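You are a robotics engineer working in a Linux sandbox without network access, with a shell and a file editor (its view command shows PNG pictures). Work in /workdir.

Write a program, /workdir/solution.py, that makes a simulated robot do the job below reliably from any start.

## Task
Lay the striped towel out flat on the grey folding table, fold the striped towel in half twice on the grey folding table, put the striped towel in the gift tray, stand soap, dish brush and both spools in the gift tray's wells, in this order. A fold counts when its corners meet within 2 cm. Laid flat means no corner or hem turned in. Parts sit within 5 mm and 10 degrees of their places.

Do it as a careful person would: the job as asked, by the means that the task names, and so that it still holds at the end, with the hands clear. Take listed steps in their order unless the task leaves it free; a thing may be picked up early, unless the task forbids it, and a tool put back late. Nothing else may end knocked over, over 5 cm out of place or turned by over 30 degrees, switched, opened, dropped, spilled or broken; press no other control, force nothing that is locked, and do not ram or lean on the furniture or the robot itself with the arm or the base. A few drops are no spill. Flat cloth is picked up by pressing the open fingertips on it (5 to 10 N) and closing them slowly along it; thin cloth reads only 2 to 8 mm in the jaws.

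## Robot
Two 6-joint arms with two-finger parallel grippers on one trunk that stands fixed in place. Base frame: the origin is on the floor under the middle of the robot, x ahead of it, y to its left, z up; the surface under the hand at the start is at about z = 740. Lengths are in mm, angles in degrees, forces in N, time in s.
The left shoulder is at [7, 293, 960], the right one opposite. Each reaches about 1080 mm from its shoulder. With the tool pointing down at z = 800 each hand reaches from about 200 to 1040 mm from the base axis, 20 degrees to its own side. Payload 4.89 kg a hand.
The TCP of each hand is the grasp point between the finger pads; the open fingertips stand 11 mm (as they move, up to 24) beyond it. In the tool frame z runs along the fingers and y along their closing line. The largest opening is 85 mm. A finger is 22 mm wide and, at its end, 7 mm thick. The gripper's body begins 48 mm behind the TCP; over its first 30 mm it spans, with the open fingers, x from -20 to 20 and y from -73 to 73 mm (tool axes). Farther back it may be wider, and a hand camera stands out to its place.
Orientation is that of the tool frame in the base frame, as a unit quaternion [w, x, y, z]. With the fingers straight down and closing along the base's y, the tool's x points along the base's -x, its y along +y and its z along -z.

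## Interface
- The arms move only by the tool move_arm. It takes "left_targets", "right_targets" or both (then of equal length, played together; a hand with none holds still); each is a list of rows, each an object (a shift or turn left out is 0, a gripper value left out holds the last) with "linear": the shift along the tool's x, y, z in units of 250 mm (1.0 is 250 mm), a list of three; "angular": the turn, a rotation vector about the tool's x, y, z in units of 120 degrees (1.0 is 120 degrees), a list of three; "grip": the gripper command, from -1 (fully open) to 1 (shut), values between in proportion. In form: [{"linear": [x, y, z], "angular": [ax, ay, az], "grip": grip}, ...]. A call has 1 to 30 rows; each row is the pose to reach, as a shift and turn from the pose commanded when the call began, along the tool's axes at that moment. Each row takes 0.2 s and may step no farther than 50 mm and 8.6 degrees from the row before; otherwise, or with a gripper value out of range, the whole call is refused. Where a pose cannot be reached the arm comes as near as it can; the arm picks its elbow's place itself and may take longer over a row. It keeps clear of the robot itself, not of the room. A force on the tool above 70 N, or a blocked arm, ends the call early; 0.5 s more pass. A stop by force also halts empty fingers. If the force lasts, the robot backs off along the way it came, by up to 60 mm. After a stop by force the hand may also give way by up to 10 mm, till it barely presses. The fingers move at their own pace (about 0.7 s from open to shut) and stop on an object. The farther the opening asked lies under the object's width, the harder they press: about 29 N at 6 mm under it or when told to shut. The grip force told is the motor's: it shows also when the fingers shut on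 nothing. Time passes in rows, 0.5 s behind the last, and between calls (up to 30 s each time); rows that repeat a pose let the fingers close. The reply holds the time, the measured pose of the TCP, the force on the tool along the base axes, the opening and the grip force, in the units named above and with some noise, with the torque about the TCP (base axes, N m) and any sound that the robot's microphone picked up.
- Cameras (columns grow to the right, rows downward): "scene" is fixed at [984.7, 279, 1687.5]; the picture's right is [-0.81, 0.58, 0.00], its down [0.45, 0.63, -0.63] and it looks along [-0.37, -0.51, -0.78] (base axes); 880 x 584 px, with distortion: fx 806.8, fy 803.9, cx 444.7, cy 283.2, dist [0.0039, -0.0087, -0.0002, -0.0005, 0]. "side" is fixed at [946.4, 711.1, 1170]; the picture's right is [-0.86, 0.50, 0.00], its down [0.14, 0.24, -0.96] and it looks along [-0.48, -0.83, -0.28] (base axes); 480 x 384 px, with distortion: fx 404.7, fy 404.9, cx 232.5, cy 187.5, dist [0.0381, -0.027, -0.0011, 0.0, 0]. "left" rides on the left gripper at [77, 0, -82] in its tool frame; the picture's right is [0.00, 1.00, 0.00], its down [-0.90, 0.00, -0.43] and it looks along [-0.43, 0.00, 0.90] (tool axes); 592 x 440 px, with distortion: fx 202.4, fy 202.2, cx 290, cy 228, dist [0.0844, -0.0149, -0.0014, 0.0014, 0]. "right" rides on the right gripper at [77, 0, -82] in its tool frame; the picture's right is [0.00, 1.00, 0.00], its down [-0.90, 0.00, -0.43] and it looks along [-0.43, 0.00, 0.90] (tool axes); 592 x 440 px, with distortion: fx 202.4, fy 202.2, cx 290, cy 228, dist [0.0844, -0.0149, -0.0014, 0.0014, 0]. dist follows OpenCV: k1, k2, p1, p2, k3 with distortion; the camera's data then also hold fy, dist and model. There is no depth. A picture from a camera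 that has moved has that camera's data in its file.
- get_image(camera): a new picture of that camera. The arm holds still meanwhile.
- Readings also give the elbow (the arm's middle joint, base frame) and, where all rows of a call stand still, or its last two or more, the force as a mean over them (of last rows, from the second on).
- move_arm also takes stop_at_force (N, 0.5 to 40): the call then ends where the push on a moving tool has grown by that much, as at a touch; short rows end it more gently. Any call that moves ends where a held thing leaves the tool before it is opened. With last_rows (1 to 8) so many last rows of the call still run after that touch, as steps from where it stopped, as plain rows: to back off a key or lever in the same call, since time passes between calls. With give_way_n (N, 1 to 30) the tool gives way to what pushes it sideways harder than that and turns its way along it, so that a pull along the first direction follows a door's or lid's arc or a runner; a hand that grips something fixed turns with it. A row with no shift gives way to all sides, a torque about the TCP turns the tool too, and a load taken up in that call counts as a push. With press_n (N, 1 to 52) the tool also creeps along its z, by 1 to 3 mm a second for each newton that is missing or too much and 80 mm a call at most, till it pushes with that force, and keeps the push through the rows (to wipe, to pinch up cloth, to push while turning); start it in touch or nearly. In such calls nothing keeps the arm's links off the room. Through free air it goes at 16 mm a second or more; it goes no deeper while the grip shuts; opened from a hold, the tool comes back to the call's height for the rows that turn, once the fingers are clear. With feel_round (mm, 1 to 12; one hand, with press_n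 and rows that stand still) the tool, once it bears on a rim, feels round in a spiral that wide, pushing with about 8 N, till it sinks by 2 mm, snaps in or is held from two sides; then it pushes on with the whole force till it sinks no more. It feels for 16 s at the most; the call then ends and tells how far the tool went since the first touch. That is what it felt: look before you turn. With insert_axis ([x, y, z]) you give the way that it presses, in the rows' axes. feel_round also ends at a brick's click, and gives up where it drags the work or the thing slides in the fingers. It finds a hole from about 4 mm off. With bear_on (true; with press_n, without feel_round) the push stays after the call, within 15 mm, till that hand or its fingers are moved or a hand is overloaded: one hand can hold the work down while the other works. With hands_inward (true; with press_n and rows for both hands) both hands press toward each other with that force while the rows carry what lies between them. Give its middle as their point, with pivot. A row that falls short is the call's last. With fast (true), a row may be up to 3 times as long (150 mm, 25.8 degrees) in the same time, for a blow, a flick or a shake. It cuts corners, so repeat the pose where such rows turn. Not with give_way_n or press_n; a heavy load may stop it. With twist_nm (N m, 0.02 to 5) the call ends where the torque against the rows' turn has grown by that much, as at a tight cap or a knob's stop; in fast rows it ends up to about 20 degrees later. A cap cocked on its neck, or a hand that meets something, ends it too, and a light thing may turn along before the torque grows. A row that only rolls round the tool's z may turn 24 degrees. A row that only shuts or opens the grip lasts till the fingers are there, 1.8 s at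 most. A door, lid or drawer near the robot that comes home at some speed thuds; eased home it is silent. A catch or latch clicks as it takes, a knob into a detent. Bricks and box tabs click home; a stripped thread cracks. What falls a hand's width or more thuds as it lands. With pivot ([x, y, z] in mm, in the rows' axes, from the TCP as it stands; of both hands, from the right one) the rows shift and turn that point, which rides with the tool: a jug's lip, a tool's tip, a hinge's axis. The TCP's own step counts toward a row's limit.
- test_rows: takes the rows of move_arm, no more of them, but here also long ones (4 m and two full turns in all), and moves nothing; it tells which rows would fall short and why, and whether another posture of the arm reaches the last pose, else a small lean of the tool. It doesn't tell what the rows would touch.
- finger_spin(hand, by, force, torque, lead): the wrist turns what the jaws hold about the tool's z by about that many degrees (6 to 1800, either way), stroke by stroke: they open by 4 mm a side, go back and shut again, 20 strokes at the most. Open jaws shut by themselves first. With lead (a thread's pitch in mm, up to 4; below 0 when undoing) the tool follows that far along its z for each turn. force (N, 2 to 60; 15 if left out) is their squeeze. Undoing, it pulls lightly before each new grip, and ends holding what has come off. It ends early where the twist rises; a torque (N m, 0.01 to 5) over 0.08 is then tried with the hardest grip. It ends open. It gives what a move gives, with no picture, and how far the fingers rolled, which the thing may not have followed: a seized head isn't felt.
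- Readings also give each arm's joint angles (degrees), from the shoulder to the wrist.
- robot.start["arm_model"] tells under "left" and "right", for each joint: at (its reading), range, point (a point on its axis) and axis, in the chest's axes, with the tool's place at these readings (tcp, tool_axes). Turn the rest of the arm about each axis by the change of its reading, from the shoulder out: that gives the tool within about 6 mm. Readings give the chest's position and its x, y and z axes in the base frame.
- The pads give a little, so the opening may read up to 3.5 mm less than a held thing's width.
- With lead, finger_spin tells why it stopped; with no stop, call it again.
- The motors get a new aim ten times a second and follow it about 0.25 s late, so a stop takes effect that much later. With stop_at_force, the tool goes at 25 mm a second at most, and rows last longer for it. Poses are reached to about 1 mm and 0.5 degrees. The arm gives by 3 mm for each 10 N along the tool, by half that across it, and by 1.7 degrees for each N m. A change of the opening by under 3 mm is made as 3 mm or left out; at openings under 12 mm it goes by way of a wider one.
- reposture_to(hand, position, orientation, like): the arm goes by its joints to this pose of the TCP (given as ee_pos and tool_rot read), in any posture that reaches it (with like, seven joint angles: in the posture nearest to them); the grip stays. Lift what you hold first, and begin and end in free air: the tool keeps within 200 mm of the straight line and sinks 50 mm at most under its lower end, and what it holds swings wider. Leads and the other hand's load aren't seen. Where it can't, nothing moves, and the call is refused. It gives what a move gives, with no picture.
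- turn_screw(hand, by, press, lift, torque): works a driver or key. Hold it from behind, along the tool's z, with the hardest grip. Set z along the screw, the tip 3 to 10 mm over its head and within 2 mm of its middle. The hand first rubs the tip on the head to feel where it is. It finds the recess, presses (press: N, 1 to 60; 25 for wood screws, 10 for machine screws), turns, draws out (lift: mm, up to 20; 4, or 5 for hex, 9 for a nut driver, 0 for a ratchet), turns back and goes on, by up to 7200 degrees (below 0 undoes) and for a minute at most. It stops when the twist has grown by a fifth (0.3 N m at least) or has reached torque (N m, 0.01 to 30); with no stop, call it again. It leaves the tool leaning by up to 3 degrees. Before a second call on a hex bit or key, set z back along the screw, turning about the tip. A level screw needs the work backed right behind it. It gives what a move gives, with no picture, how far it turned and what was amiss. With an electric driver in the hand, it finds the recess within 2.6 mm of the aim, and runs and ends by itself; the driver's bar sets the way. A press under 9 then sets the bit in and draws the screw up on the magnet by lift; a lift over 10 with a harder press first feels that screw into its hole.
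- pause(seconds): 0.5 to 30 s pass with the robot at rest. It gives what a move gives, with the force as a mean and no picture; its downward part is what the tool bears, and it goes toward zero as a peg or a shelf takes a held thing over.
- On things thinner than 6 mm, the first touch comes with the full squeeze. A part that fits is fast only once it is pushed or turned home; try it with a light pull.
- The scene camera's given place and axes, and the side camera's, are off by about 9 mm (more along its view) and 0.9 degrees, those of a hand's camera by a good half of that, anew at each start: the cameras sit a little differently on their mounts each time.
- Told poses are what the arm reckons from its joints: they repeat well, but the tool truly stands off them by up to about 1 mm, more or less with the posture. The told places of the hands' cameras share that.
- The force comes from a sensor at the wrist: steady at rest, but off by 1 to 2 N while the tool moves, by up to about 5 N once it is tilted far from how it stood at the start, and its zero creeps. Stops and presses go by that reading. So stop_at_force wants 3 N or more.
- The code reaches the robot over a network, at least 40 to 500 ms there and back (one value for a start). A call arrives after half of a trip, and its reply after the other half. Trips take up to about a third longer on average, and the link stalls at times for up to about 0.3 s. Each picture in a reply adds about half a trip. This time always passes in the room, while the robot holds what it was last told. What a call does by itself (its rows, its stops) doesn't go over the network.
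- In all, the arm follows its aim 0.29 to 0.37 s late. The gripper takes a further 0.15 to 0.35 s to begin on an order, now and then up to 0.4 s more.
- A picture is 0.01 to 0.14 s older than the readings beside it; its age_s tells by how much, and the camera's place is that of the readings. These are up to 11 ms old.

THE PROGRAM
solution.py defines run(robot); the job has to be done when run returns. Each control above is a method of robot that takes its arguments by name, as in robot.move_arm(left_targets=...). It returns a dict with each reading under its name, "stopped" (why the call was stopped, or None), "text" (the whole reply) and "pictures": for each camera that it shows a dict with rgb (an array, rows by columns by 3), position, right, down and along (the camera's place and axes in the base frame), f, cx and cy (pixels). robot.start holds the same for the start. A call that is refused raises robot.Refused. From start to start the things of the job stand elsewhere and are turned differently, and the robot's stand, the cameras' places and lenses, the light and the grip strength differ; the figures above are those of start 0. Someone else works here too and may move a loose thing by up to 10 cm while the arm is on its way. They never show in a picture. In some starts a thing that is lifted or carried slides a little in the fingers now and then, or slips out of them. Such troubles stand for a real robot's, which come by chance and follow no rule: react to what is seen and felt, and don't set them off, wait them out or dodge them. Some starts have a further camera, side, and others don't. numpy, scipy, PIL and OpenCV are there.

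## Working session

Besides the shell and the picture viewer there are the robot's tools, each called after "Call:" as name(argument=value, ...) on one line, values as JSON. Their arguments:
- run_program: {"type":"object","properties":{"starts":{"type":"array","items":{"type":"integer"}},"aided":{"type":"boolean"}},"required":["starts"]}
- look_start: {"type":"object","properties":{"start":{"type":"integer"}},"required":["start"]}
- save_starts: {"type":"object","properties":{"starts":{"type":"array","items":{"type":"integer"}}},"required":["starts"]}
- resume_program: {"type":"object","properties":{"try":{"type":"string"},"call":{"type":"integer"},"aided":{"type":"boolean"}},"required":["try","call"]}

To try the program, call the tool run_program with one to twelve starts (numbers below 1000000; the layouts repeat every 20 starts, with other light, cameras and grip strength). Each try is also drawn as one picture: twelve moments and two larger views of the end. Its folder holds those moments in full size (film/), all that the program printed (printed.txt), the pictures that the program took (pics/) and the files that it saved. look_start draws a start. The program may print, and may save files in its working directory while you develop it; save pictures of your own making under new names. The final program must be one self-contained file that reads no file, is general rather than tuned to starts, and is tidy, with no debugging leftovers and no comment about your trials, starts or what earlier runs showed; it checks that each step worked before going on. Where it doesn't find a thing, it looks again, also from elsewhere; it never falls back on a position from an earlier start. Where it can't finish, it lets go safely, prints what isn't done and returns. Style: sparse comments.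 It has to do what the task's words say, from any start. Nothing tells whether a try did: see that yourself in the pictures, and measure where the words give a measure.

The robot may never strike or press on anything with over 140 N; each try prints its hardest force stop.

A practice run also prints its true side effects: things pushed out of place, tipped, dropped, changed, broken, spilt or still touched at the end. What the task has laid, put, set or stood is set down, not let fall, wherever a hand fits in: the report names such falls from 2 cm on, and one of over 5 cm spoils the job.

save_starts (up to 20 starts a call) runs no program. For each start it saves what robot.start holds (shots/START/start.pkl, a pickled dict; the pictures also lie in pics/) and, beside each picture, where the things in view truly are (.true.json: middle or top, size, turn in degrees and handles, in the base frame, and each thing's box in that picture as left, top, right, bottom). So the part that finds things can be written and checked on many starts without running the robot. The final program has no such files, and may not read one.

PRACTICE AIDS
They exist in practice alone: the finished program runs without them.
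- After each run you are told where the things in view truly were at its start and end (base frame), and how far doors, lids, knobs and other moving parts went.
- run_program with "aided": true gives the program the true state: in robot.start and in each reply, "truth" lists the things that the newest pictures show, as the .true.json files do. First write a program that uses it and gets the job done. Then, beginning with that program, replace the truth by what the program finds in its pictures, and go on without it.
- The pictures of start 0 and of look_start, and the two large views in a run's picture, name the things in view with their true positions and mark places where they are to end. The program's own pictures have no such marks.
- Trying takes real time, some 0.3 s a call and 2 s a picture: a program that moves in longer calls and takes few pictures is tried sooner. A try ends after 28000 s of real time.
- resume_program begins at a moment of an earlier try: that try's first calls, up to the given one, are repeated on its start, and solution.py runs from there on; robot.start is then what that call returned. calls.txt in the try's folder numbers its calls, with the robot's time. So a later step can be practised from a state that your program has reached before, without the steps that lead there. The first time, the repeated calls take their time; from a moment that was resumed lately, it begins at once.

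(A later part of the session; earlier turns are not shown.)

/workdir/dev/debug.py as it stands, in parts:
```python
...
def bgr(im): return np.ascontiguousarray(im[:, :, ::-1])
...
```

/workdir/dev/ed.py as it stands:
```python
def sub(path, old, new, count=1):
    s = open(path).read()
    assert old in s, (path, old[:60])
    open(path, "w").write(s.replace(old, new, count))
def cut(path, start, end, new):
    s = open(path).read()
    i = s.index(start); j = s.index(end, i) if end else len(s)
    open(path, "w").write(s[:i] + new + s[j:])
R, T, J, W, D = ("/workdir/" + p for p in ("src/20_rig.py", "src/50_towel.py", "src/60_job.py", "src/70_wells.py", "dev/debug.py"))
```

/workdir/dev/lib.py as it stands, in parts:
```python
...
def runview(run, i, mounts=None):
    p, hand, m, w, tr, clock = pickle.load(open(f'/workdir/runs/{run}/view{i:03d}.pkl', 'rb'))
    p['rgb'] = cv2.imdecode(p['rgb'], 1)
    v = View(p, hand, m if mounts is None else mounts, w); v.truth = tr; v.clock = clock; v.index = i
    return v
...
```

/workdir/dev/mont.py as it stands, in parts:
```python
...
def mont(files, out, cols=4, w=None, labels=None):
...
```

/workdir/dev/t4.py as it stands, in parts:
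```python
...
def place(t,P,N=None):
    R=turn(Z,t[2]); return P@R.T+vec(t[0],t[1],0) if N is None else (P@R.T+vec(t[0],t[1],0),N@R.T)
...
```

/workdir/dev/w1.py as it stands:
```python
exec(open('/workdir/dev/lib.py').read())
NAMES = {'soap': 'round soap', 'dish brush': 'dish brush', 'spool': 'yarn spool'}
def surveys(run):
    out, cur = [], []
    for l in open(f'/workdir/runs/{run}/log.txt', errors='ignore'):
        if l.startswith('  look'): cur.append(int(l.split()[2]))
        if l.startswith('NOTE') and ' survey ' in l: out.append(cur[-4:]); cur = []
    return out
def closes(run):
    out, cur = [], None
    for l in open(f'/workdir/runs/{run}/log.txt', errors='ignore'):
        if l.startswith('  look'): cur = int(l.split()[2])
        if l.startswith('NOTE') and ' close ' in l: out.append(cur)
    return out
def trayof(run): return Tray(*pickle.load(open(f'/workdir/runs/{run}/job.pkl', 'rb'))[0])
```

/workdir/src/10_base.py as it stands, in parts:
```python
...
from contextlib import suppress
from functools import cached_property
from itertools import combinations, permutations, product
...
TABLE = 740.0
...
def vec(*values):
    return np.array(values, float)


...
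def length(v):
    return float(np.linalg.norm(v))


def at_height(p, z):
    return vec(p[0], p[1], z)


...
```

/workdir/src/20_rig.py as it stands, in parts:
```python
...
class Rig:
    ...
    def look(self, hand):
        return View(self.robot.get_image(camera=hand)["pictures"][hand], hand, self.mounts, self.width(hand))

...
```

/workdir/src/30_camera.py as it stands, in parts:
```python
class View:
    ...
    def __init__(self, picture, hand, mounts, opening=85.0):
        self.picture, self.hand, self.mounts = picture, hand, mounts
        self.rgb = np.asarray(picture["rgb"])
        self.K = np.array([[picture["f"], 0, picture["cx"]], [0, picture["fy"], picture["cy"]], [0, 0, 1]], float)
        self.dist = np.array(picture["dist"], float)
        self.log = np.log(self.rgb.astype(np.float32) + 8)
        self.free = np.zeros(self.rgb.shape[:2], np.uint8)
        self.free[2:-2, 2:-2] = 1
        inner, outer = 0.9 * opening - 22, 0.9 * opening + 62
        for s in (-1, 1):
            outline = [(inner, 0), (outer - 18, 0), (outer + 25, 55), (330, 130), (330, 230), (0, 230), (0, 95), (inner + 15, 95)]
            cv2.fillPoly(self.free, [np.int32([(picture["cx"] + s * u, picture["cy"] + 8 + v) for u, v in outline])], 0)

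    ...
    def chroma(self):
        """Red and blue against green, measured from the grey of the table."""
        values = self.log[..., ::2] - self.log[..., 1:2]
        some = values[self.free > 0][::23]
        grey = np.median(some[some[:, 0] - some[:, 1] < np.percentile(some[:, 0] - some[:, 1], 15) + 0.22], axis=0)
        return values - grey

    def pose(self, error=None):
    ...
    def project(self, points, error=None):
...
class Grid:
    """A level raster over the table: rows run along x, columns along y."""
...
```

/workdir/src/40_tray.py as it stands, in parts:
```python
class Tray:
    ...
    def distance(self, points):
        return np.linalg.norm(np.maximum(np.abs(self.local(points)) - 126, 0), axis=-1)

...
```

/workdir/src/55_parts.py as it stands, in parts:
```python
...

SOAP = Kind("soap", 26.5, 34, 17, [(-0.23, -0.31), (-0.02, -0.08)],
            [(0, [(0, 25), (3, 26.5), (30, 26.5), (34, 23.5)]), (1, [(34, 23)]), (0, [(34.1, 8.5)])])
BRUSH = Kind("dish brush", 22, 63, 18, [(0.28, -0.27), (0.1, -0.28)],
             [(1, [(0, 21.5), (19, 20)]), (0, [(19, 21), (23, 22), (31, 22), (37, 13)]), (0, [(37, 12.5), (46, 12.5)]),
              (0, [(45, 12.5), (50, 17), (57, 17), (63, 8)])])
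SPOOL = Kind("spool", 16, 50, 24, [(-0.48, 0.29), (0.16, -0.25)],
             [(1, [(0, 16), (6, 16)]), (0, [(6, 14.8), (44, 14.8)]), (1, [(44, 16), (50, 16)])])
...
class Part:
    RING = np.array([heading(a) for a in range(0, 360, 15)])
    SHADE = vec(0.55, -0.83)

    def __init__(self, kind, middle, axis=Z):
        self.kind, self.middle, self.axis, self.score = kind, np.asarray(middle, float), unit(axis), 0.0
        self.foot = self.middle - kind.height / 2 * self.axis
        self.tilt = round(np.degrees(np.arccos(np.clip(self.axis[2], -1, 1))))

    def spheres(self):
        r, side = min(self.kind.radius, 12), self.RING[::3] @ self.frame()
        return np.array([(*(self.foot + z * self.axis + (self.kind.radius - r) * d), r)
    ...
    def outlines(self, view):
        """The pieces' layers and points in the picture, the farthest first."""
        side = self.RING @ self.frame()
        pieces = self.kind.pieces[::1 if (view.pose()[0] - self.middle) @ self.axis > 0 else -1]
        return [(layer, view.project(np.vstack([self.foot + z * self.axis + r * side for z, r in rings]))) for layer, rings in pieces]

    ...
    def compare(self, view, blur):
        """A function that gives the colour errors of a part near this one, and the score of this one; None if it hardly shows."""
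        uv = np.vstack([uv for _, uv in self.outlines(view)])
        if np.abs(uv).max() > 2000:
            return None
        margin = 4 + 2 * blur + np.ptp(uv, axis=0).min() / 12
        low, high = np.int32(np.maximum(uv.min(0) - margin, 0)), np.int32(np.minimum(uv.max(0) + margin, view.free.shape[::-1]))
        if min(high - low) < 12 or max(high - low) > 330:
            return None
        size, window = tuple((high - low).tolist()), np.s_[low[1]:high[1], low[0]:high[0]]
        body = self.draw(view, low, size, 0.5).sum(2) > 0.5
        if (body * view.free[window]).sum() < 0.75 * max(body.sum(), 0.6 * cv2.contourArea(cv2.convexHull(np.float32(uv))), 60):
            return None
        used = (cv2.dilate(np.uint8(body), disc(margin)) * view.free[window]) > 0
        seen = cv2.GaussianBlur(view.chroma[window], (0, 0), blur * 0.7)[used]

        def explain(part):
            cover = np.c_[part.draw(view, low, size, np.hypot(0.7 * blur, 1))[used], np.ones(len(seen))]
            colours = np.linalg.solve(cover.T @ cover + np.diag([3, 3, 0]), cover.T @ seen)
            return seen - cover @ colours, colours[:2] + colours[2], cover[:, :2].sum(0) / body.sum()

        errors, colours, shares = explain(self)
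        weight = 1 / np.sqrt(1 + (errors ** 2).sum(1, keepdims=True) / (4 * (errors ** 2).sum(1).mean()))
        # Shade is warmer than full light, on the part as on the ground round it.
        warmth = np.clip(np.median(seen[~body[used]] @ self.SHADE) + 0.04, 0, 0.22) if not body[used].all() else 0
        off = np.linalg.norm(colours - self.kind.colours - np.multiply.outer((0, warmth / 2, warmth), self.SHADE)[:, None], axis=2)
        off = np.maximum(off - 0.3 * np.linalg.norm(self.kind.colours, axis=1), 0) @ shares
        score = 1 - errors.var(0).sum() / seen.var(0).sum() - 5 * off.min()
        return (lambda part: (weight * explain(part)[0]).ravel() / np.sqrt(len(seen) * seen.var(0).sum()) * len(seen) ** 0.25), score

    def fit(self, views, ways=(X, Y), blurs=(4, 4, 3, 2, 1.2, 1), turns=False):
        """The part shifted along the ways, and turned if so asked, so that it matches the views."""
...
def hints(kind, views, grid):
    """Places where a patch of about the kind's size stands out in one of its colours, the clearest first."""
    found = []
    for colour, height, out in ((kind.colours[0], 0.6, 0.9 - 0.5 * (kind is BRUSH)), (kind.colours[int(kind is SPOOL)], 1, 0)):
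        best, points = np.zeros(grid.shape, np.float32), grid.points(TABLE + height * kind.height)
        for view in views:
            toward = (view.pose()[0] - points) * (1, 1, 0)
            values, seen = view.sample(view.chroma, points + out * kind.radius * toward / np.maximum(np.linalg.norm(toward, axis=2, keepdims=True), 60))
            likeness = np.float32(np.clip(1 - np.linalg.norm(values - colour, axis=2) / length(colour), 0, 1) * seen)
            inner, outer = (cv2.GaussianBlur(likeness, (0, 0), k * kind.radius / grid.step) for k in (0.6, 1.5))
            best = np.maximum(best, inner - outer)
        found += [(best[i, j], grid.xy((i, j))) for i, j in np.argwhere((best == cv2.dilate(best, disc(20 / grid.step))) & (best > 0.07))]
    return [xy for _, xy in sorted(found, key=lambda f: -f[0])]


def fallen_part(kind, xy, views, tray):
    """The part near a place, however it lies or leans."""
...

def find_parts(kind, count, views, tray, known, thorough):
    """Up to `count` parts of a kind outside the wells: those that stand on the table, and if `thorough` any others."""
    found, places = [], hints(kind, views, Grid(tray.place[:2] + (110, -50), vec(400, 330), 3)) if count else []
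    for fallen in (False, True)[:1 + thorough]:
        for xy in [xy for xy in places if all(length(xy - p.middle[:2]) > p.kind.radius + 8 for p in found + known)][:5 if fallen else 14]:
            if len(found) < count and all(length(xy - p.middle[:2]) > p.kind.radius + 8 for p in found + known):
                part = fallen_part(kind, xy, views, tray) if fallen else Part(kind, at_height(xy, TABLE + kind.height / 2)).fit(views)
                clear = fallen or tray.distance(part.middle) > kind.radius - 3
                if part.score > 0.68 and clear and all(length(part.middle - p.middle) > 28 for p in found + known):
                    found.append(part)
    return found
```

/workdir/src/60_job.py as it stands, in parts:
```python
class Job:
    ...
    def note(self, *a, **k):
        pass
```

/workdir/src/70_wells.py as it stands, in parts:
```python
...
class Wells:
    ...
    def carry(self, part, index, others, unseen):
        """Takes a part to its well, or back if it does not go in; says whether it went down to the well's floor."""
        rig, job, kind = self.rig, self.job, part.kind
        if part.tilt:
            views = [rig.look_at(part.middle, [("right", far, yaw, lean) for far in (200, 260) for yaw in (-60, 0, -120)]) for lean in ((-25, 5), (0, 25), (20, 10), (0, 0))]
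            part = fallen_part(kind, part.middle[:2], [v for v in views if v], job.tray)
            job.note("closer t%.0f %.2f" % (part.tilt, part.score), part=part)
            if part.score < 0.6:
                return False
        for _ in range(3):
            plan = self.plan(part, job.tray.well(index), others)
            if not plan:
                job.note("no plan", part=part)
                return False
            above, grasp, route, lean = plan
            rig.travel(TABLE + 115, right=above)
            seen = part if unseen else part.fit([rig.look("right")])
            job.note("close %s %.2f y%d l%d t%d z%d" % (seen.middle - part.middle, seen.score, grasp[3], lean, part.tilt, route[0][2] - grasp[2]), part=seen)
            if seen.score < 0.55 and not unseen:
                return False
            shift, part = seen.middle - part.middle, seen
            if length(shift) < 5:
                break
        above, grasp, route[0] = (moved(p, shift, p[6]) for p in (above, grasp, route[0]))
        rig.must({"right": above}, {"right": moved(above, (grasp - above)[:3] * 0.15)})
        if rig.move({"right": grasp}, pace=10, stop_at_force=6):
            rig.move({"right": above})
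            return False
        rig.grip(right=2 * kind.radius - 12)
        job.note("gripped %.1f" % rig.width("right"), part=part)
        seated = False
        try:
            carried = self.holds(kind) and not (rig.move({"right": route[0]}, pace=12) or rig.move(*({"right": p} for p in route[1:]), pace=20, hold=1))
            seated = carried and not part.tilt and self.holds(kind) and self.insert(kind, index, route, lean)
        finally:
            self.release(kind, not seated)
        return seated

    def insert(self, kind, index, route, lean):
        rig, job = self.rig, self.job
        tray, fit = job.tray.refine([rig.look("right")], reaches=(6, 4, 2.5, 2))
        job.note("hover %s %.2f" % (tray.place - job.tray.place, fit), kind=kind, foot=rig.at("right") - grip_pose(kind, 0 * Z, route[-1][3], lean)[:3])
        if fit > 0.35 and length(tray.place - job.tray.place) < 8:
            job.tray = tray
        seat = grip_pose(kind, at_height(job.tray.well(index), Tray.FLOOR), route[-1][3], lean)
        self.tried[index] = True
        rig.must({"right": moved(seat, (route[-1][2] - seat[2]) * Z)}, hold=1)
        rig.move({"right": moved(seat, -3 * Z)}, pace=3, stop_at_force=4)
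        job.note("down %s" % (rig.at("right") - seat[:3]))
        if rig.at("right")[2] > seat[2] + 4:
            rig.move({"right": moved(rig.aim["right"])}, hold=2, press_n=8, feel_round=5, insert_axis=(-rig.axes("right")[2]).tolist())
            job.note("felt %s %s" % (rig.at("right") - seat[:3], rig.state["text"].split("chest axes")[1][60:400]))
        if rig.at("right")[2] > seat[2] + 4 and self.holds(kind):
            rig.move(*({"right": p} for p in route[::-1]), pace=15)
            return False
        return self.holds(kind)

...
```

```bash
cd /workdir; grep -a -c "left the tool" runs/082*/log.txt runs/081*/log.txt | grep -v ":0"; cat > /tmp/a.py <<'E'
exec(open('/workdir/dev/w1.py').read())
ims=[]
for run,k,name in (('082_start239',-1,'dish brush'),('082_start241',-1,'dish brush'),('082_start244',-1,'dish brush'),('082_start227',-1,'round soap')):
    vs=[runview(run,i) for i in surveys(run)[k]+surveys(run)[k-1][1:3]]
    T=[o for v in vs for o in v.truth if o['name']==name]
    print(run,T[-1])
    for v in vs[:5]:
        uv=v.project(np.array(T[-1]['centre']))
        im=cv2.getRectSubPix(bgr(v.rgb),(90,70),tuple(np.clip(uv,0,600).tolist())); ims.append(cv2.resize(im,None,fx=3.3,fy=3.3,interpolation=cv2.INTER_CUBIC))
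mont(ims,'/tmp/a.png',5)
E
python3 /tmp/a.py
```

```text
runs/082_start237/log.txt:1
runs/082_start240/log.txt:1
runs/081_start227/log.txt:1
runs/081_start229/log.txt:2
082_start239 {'name': 'dish brush', 'centre': [567.0, -296.0, 780.0], 'size': [44.0, 44.0, 63.0], 'yaw': -90.0, 'tilt': 59, 'foot_top_z': [745.0, 815.0]}
082_start241 {'name': 'dish brush', 'centre': [666.0, -245.0, 780.0], 'size': [44.0, 44.0, 63.0], 'yaw': 163.0, 'tilt': 58, 'foot_top_z': [742.0, 818.0]}
082_start244 {'name': 'dish brush', 'centre': [615.0, -243.0, 773.0], 'size': [44.0, 44.0, 63.0], 'yaw': 87.0, 'tilt': 78, 'foot_top_z': [742.0, 803.0]}
082_start227 {'name': 'round soap', 'centre': [597.0, -225.0, 772.0], 'size': [53.0, 53.0, 34.0], 'yaw': -50.0, 'tilt': 33, 'foot_top_z': [737.0, 807.0]}
```

View /tmp/a.png

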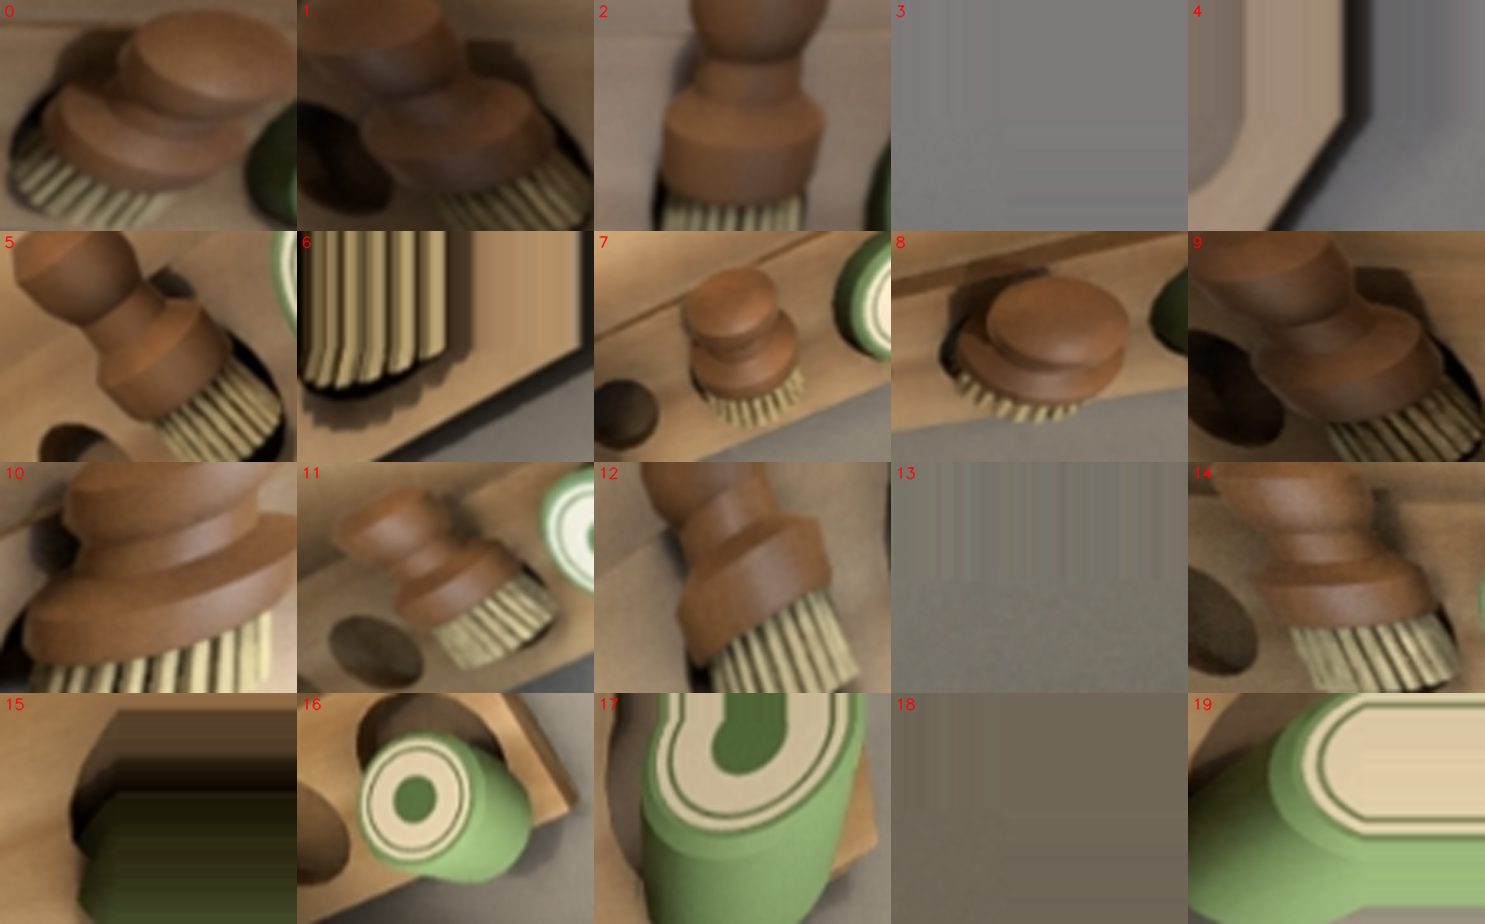

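```bash
cd /workdir; for f in runs/082_start237 runs/082_start240 runs/081_start229; do grep -a -B4 "left the tool" $f/log.txt | grep -a "gripped\|pace" | cut -c1-60,105-170; done; python3 - <<'E'
exec(open('/workdir/dev/ed.py').read())
P='/workdir/src/55_parts.py'; C='/workdir/src/30_camera.py'; B='/workdir/src/10_base.py'
sub(B,"from functools import","from copy import copy\nfrom functools import")
sub(C,'''        """Red and blue against green, measured from the grey of the table."""''','''        """Hue and warmth, measured from the grey of the table. Shade and wood differ from that grey in warmth alone."""''')
sub(C,"        return values - grey\n",'''        return np.float32((values - grey) @ [[0.83, 0.55], [0.55, -0.83]])

    def masked(self, parts, on_wood):
        """This view without the parts, and blind to warmth if it is to show something against wood."""
        view = copy(self)
        view.free, view.limit = self.free.copy(), vec(np.inf, 0 if on_wood else np.inf)
        for _, uv in (outline for part in parts for outline in part.outlines(self)):
            if np.abs(uv).max() < 2000:
                hull = cv2.convexHull(np.int32(uv))
                cv2.polylines(cv2.fillConvexPoly(view.free, hull, 0), [hull], True, 0, 7)
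        return view
''')
sub(C,"        self.picture, self.hand, self.mounts = picture, hand, mounts\n","        self.picture, self.hand, self.mounts, self.limit = picture, hand, mounts, vec(np.inf, np.inf)\n")
import numpy as np
M=np.array([[0.83, 0.55], [0.55, -0.83]])
for old in ("[(-0.23, -0.31), (-0.02, -0.08)]","[(0.28, -0.27), (0.1, -0.28)]","[(-0.48, 0.29), (0.16, -0.25)]"):
    new=str([tuple(r) for r in (np.array(eval(old))@M).round(2).tolist()]); print(new); sub(P,old,new)
sub(P,"    SHADE = vec(0.55, -0.83)\n","")
sub(P,"seen = cv2.GaussianBlur(view.chroma[window], (0, 0), blur * 0.7)[used]","seen = np.minimum(cv2.GaussianBlur(view.chroma[window], (0, 0), blur * 0.7)[used], view.limit)")
cut(P,"        # Shade is warmer","        off = np.maximum(",'''        shade = np.clip(np.percentile(seen[:, 1], 35) + 0.06, 0, 0.22)
        off = np.linalg.norm(colours - np.minimum(self.kind.colours + np.linspace((0, 0), (0, shade), 3)[:, None], view.limit), axis=2)
''')
sub(P,"shade = np.clip(np.percentile(seen[:, 1], 35) + 0.06, 0, 0.22)","shade = np.clip(np.median(np.r_[seen[~body[used], 1], 0]) + 0.04, 0, 0.22)")
sub(P,'''            likeness = np.float32(np.clip(1 - np.linalg.norm(values - colour, axis=2) / length(colour), 0, 1) * seen)
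''','''            wanted = np.minimum(colour, view.limit)
            likeness = np.float32(np.clip(1 - np.linalg.norm(np.minimum(values, view.limit) - wanted, axis=2) / max(length(wanted), 0.05), 0, 1) * seen)
''')
cut(P,"def find_parts(",None,'''def find_parts(kind, count, views, tray, known, thorough):
    """Up to `count` parts of a kind outside the wells: those that stand on the table, and if `thorough` any others."""
    found, grid = [], Grid(tray.place[:2] + (110, -50), vec(400, 330), 3)
    for fallen, on_wood in ((False, False), (True, False), (True, True))[:1 + 2 * thorough]:
        if len(found) == count:
            break
        shown = [v.masked(known + found if fallen else [], on_wood) for v in views]
        places = [xy for xy in hints(kind, shown, grid) if (tray.distance(xy) < kind.radius) == on_wood]
        for xy in [xy for xy in places if all(length(xy - p.middle[:2]) > p.kind.radius + 8 for p in found + known)][:4 if fallen else 14]:
            if len(found) < count and all(length(xy - p.middle[:2]) > p.kind.radius + 8 for p in found):
                part = fallen_part(kind, xy, shown, tray) if fallen else Part(kind, at_height(xy, TABLE + kind.height / 2)).fit(shown)
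                if part.score > (0.5 if on_wood else 0.68) and all(length(part.middle - p.middle) > 28 for p in found + known):
                    found.append(part)
    return found


''')
sub(W,"job.tray)\n            job.note(\"closer","job.tray)\n            job.note(\"closer")
sub(W,"[v for v in views if v], job.tray)\n","[v.masked(others, on_wood) for v in views if v], job.tray)\n")
sub(W,'''        rig, job, kind = self.rig, self.job, part.kind
        if part.tilt:''','''        rig, job, kind = self.rig, self.job, part.kind
        on_wood = job.tray.distance(part.middle) < kind.radius
        if part.tilt:''')
sub(W,"            if part.score < 0.6:\n","            if part.score < 0.45:\n")
sub(W,'''part.fit([rig.look("right")])''','''part.fit([rig.look("right").masked(others if on_wood else [], on_wood)])''')
sub(W,"if seen.score < 0.55 and not unseen:","if seen.score < (0.3 if on_wood else 0.55) and not unseen:")
sub(W,"        self.tried[index] = True\n","")
sub(W,"        seated = False\n        try:","        self.tried[index], seated = True, False\n        try:")
E
cat > /tmp/e.py <<'E'
exec(open('/workdir/dev/w1.py').read())
K={'round soap':SOAP,'dish brush':BRUSH,'yarn spool':SPOOL}
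cases=[('082_start%d'%s,ks) for s,ks in ((238,(2,3,4)),(242,(1,2)),(227,(-1,-2)),(232,(-1,-2,-3)),(239,(-1,-2)),(241,(-1,-2,-3)),(244,(-1,-2)),(245,(-1,-2)))]+[('081_start227',(3,6)),('081_start231',(9,10)),('081_start232',(0,1))]
for run,ks in cases[int(sys.argv[1])::2]:
  for k in ks:
    idx=surveys(run)[k]; vs=[runview(run,i) for i in idx]; tray=trayof(run)
    T={tuple(o['centre']):o for v in vs for o in v.truth if o['name'] in K}
    seated=[Part(K[o['name']],o['centre']) for o in T.values() if tray.distance(o['centre'])==0 and o.get('tilt',0)<3]
    t=time.time(); loose=[]
    for kind in (SOAP,BRUSH,SPOOL):
        loose+=find_parts(kind,1+(kind is SPOOL)-sum(p.kind is kind for p in seated),vs,tray,seated+loose,True)
    out=[]
    for p in loose:
        o=min(T.values(),key=lambda o:length(o['centre']-p.middle))
        if o.get('tilt',0) or p.tilt or p.score<0.8: out.append('%s %s t%.0f/%d %.2f'%(p.kind.name[:4],(o['centre']-p.middle).round(),p.tilt,o.get('tilt',0),p.score))
    print(run[9:],k,'%.1fs'%(time.time()-t),len(seated)+len(loose),*out,sep=' | ')
E
sed -i 's/out.append(cur\[-4:\])/out.append(cur[-5:] if "082" in run and len(out) else cur[-4:])/' dev/w1.py
(python3 /tmp/e.py 0 > /tmp/o0 & python3 /tmp/e.py 1 > /tmp/o1; wait; cat /tmp/o0 /tmp/o1)
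```

```text
  [34.9|2.5s] {'pace': 10, 'stop_at_force': 6} None r p[ 8047 -0.2] w69.2
NOTE 37 gripped 52.4 true-est [-0.1  1.1  0. ] tilt 0
  [37.9|1.2s] {'pace': 12} None r p[ 804.1 -470.8  793.1] y-
  [41.0|3.3s] {'pace': 20, 'hold': 1} stopped in row 12 (rigcommanded pose is now the measured one r p[ 741.4 -252.   793.3] y
  [149.7|1.6s] {'pace': 10, 'stop_at_force': 6} None r p[ 73-1.3 -1.5] w60.4
NOTE 151 gripped 43.2 true-est [0.  0.4 0. ] tilt 90
  [152.6|0.9s] {'pace': 12} None r p[ 733.2 -318.9  790.8] y
  [154.6|2.1s] {'pace': 20, 'hold': 1} stopped in row 7 (rigcommanded pose is now the measured one r p[ 763.6 -210.6  809.9] y
  [89.4|2.2s] {'pace': 10, 'stop_at_force': 6} None r p[ 8610.5] w69.1
NOTE 91 gripped 52.4 true-est [0.7 1.6 0. ] tilt 0
  [92.2|1.6s] {'pace': 12} None r p[ 861.3 -470.2  813.3] y-
  [95.1|2.6s] {'pace': 20, 'hold': 1} stopped in row 12 (rigcommanded pose is now the measured one r p[ 745.1 -279.5  813.7] y
  [157.2|2.5s] {'pace': 10, 'stop_at_force': 6} None r p[ 77.1 -0.1] w60.5
NOTE 159 gripped 43.6 true-est [-0.7  1.  -0.5] tilt 0
  [160.0|1.6s] {'pace': 12} stopped in row 3 (right hand): tose is now the measured one r p[ 773.4 -468.1  815.8] y-90 l[-0. 2
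[(-0.36, 0.13), (-0.06, 0.06)]
[(0.08, 0.38), (-0.07, 0.29)]
[(-0.24, -0.5), (-0.0, 0.3)]
238 | 2 | 2.3s | 4 | soap [ 1. -0.  1.] t21/22 0.86
238 | 3 | 2.9s | 4 | soap [ 2. -1. -2.] t22/22 0.83
238 | 4 | 3.1s | 4 | soap [ 1. -0. -1.] t22/22 0.93
227 | -1 | 2.6s | 4 | soap [-5. -1.  5.] t116/33 0.51
227 | -2 | 2.2s | 4 | soap [-8. -1.  6.] t90/33 0.51
239 | -1 | 10.4s | 4 | dish [ 0. -1.  0.] t61/59 0.86
239 | -2 | 15.8s | 4 | dish [ 0. -1.  1.] t61/59 0.88
244 | -1 | 8.6s | 4 | dish [ 1. -1.  1.] t81/78 0.90
244 | -2 | 8.7s | 4 | dish [ 2. -1.  1.] t78/78 0.90
227 | 3 | 4.5s | 4 | soap [-1.  2.  2.] t38/38 0.98
227 | 6 | 2.5s | 4 | soap [ 1. -4.  2.] t90/38 0.70
232 | 0 | 0.6s | 4
232 | 1 | 14.4s | 3 | soap [1. 1. 0.] t0/0 0.80
242 | 1 | 2.2s | 4 | soap [-0. -0. -3.] t20/19 0.91
242 | 2 | 2.6s | 4 | soap [ 0.  0. -2.] t18/19 0.94
232 | -1 | 2.2s | 4 | soap [ 2. -0.  0.] t37/38 0.92
232 | -2 | 5.1s | 4 | soap [ 1. -0. -0.] t39/38 0.93
232 | -3 | 3.9s | 4 | soap [ 2. -0. -1.] t38/38 0.93
241 | -1 | 10.6s | 4 | dish [ 1. -1.  1.] t61/58 0.87
241 | -2 | 9.9s | 4 | dish [ 1. -0.  0.] t59/58 0.83
241 | -3 | 13.1s | 4 | dish [ 1. -0.  1.] t60/58 0.89
245 | -1 | 9.1s | 4 | dish [ 1. -1. -2.] t80/90 0.92
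245 | -2 | 9.6s | 4 | dish [-1. -2.  5.] t90/90 0.91
231 | 9 | 1.5s | 4 | spoo [-1. 16. 14.] t45/90 0.82
231 | 10 | 2.4s | 4 | spoo [-0. -2.  0.] t90/90 0.97
```

```bash
cd /workdir && ls src dev | head -100 && wc -l src/*.py && cat dev/build.sh && cat dev/debug.py
```

```text
dev:
build.sh
cal015.pkl
cal016.pkl
close019.pkl
core0.py
debug.py
dry.py
e1.py
e10.py
e11.py
e12.py
e13.py
e14.py
e15.py
e16.py
e17.py
e18.py
e19.py
e2.py
e20.py
e21.py
e22.py
e23.py
e24.py
e25.py
e26.py
e27.py
e28.py
e29.py
e3.py
e4.py
e5.py
e6.py
e7.py
e8.py
e9.py
ed.py
f1.py
f2.py
f3.py
f4.py
f5.py
f6.py
f7.py
f8.py
fake.py
fl.py
folds.py
kin.py
lays.py
lg.sh
lib.py
lint.py
lv.py
mont.py
notes.py
p1.py
p2.py
p3.py
p4.py
p5.py
p6.py
pz.py
s19.py
sn.py
stack.py
t1.py
t10.py
t11.py
t12.py
t13.py
t14.py
t15.py
t15b.py
t16.py
t17.py
t18.py
t19.py
t2.py
t20.py
t21.py
t22.py
t23.py
t24.py
t25.py
t26.py
t27.py
t3.py
t4.py
t5.py
t6.py
t7.py
t8.py
t9.py
tl.sh
tt.py
var
vis0.py
w1.py
   60 src/10_base.py
  240 src/20_rig.py
   93 src/30_camera.py
   78 src/40_tray.py
  234 src/50_towel.py
  145 src/55_parts.py
  567 src/60_job.py
  187 src/70_wells.py
   22 src/80_run.py
 1626 total
#!/bin/sh
cd /workdir; cat src/*.py dev/debug.py "$@" > solution.py; python3 -m py_compile solution.py && wc -l solution.py
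python3 dev/lint.py

# ---- dev only
import time, os, pickle, json
np.set_printoptions(suppress=True, precision=1, linewidth=200)
_logf = open("log.txt", "a", buffering=1)
def log(*a): print(*a, file=_logf)
def say(*a): print(*a); log(*a)
_move = Rig.move
def _logged(s, *legs, **kw):
    t = time.time(); r = _move(s, *legs, **kw)
    hs = [h for h in HANDS if any(h in l for l in legs)]
    log("  [%.1f|%.1fs]" % (s.state["clock"], time.time() - t), kw, r, *["%s p%s y%.0f l%s f%s w%.1f" % (h[0], s.at(h), s.aim[h][3], s.aim[h][4:6].round(), s.force(h), s.width(h)) for h in hs])
    if r == "fell short": log("SHORT", s.state["text"][:100], s.state["text"].split("chest axes")[1][60:500])
    return r
Rig.move = _logged
_look = Rig.look
VIEWS = []
def _looked(s, hand):
    v = _look(s, hand); VIEWS.append(None)
    v.index = len(VIEWS) - 1
    log("  look", hand, v.index, "w%.0f" % s.width(hand))
    with open("view%03d.pkl" % v.index, "wb") as f:
        p = dict(v.picture); p["rgb"] = cv2.imencode(".png", np.ascontiguousarray(p["rgb"]), [cv2.IMWRITE_PNG_COMPRESSION, 1])[1]
        pickle.dump((p, hand, {h: m.copy() for h, m in s.mounts.items()}, s.width(hand), s.state.get("truth"), s.state["clock"]), f)
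    return v
Rig.look = _looked
def true(rig, name, key):
    t = rig.state.get("truth") or []
    return [np.array(o[key]) for o in t if o["name"] == name and key in o]
def tw(rig, tag="", loud=False):
    if not true(rig, "striped towel", "own_corners"): return None
    C = true(rig, "striped towel", "own_corners")[0]
    d = np.linalg.norm(C[:, None] - C, axis=2)
    (say if loud else log)("TOWEL", tag, C.astype(int).tolist(), "open", true(rig, "striped towel", "lies_open")[0].item(), "top", true(rig, "striped towel", "top_z")[0], "mid", true(rig, "striped towel", "centre")[0], "sides", d[[0, 1, 2, 3], [1, 2, 3, 0]].round(), "diag", d[[0, 1], [2, 3]].round())
    return C
def layout():
    return int(os.getcwd().split("start")[-1]) % 20
def known(name, key):
    return [np.array(t[key]) for t in json.load(open(f"/workdir/shots/{layout()}/pics/000_scene.true.json"))["things"] if t["name"] == name and key in t]
def variant(n):
    k = 0
    while True:
        try:
            os.close(os.open("/workdir/dev/var/%d" % k, os.O_CREAT | os.O_EXCL)); say("VARIANT", k % n); return k % n
        except FileExistsError: k += 1
def bgr(im): return np.ascontiguousarray(im[:, :, ::-1])
def px(g, xy): return tuple(np.round(g.cell(xy))[::-1].astype(int).tolist())
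NOTES = [0]
NAMES = {'soap': 'round soap', 'dish brush': 'dish brush', 'spool': 'yarn spool'}
def round_(x): return round(float(x), 2)
def _note(s, tag, cloth=None, corners=None, part=None, kind=None, foot=None, mark=None, error=None):
    if error is not None and not isinstance(error, Trouble):
        import traceback; say(''.join(traceback.format_exception(error))[-600:])
    if getattr(s, "parts_mode", False):
        if foot is not None: part = Part(kind, foot + kind.height / 2 * Z)
        extra = ""
        if part is not None:
            T = [o for o in s.rig.state.get("truth") or [] if o["name"] == NAMES[part.kind.name]]
            if T: o = min(T, key=lambda o: length(o["centre"] - part.middle)); extra = "true-est %s tilt %s" % (o["centre"] - part.middle, o.get("tilt"))
        return log("NOTE %.0f" % s.rig.state["clock"], tag, extra)
    C = tw(s.rig, "%.0fs " % s.rig.state["clock"] + tag)
    if mark is not None and C is not None: log('   MARK', mark.hem, '%.2f' % mark.score, 'oh', mark.overhang.round().astype(int).tolist(), [(i, (p[:2] - mark.xy).round().astype(int).tolist(), int(p[2] - 740)) for i, p in enumerate(C) if length(p[:2] - mark.xy) < 45])
    if C is None: log("NOTE", s.rig.state["clock"], tag)
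    if cloth is not None:
        log("   corners", [(c.xy.round().tolist(), c.hem, round(c.score, 2)) for c in (corners or [])[:6]])
        im = drawcloth(cloth.views, cloth, C, corners, 0.8)
        g = cloth.grid; m = (cloth.points.min(0) + cloth.points.max(0)) / 2
        i, j = np.clip(g.cell(m).astype(int) - (130, 180), 0, np.maximum(np.array(g.shape) - (260, 360), 0))
        im = im[i:i + 260, j:j + 360].copy(); cv2.putText(im, tag, (4, 250), 0, 0.5, (0, 0, 0), 1, cv2.LINE_AA)
        cv2.imwrite("note%03d.png" % NOTES[0], im); NOTES[0] += 1
Job.note = _note
def drawcloth(v,c,C=None,corners=None,minscore=0.6):
    g=c.grid; vs=v if isinstance(v,list) else [v]
    im=np.zeros((*g.shape,3),np.uint8); best=np.zeros(g.shape); P=g.points(742)
    for v in vs:
        t,s=v.sample(v.rgb,P); near=s/np.linalg.norm(P-v.pose()[0],axis=2); im[near>best]=t[near>best]; best=np.maximum(best,near)
    im=bgr(im)
    cs,_=cv2.findContours(np.uint8(c.mask),cv2.RETR_LIST,cv2.CHAIN_APPROX_NONE); cv2.drawContours(im,cs,-1,(0,255,0),1)
    if C is not None:
        for k,p in enumerate(C): cv2.circle(im,px(g,p),4,(0,0,255),1); cv2.putText(im,str(k),tuple(np.add(px(g,p),(5,-3)).tolist()),0,0.35,(0,0,255))
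    for k in corners or []:
        if k.score>minscore:
            col=(255,0,255) if k.hem else (0,140,255)
            cv2.line(im,px(g,k.xy),px(g,k.at(34,0)),col,2); cv2.line(im,px(g,k.xy),px(g,k.at(0,54)),col,1)
            cv2.putText(im,'%.0f'%(k.score*100),px(g,k.at(-22,-22)),0,0.45,(0,0,0),1,cv2.LINE_AA)
    return im
def mism(rig, tag):
    C = tw(rig, tag)
    if C is not None: say("%.0f" % rig.state["clock"], tag, "01", (C[0] - C[1])[:2], "32", (C[3] - C[2])[:2], "03", (C[0] - C[3])[:2], "12", (C[1] - C[2])[:2], "top", true(rig, "striped towel", "top_z")[0])
    return C
def resumed(robot, run):
    job = Job(robot); rig = job.rig
    place, mounts, rig.wall, job.edge, job.middle, _ = pickle.load(open(f"/workdir/runs/{run}_start{os.getcwd().split('start')[-1]}/job.pkl", "rb"))
    job.tray = Tray(*place); job.rest = vec(max(590, job.edge + 190), job.middle[1]); rig.back = job.edge + 690; rig.mounts.update(mounts)
    return job, rig
def quad(rig, tag):
    C = tw(rig, tag); say(tag, (C - np.r_[C[:, :2].mean(0), C[:, 2].min()]).round().astype(int).tolist().__repr__().replace(" ", ""), "max %.0f" % np.linalg.norm(C[:, None] - C, axis=2).max(), "top %.0f" % true(rig, "striped towel", "top_z")[0], "w", *[round(rig.width(h), 1) for h in HANDS])
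    return C
def moved_all(leg, by): return {h: moved(p, by) for h, p in leg.items()}
Job.test_error = lambda s: 0
def packlog(job, pack, tag, reach):
    C = tw(job.rig, tag); U = np.c_[C[:, :2] @ pack.along - pack.high[0], C[:, :2] @ pack.across - pack.high[1], C[:, 2] - 740]
    say(tag, "size", pack.high - pack.low, "ang %.0f" % bearing(pack.along), "true", U.round().astype(int).tolist().__repr__().replace(" ", ""),
        "hem", *["%.1f/%.2f" % (pack.hem(u, reach)[0] - pack.high[1], pack.hem(u, reach)[1]) for u in (pack.high[0] - 22, pack.low[0] + 25)], "max %.0f" % np.linalg.norm(C[:, None] - C, axis=2).max())
def spread_now(rig):
    C = tw(rig)
    if C is None: return "-"
    d = C[:, None] - C
    return "xy %.0f 3d %.0f" % (np.linalg.norm(d[..., :2], axis=2).max(), np.linalg.norm(d, axis=2).max())
```

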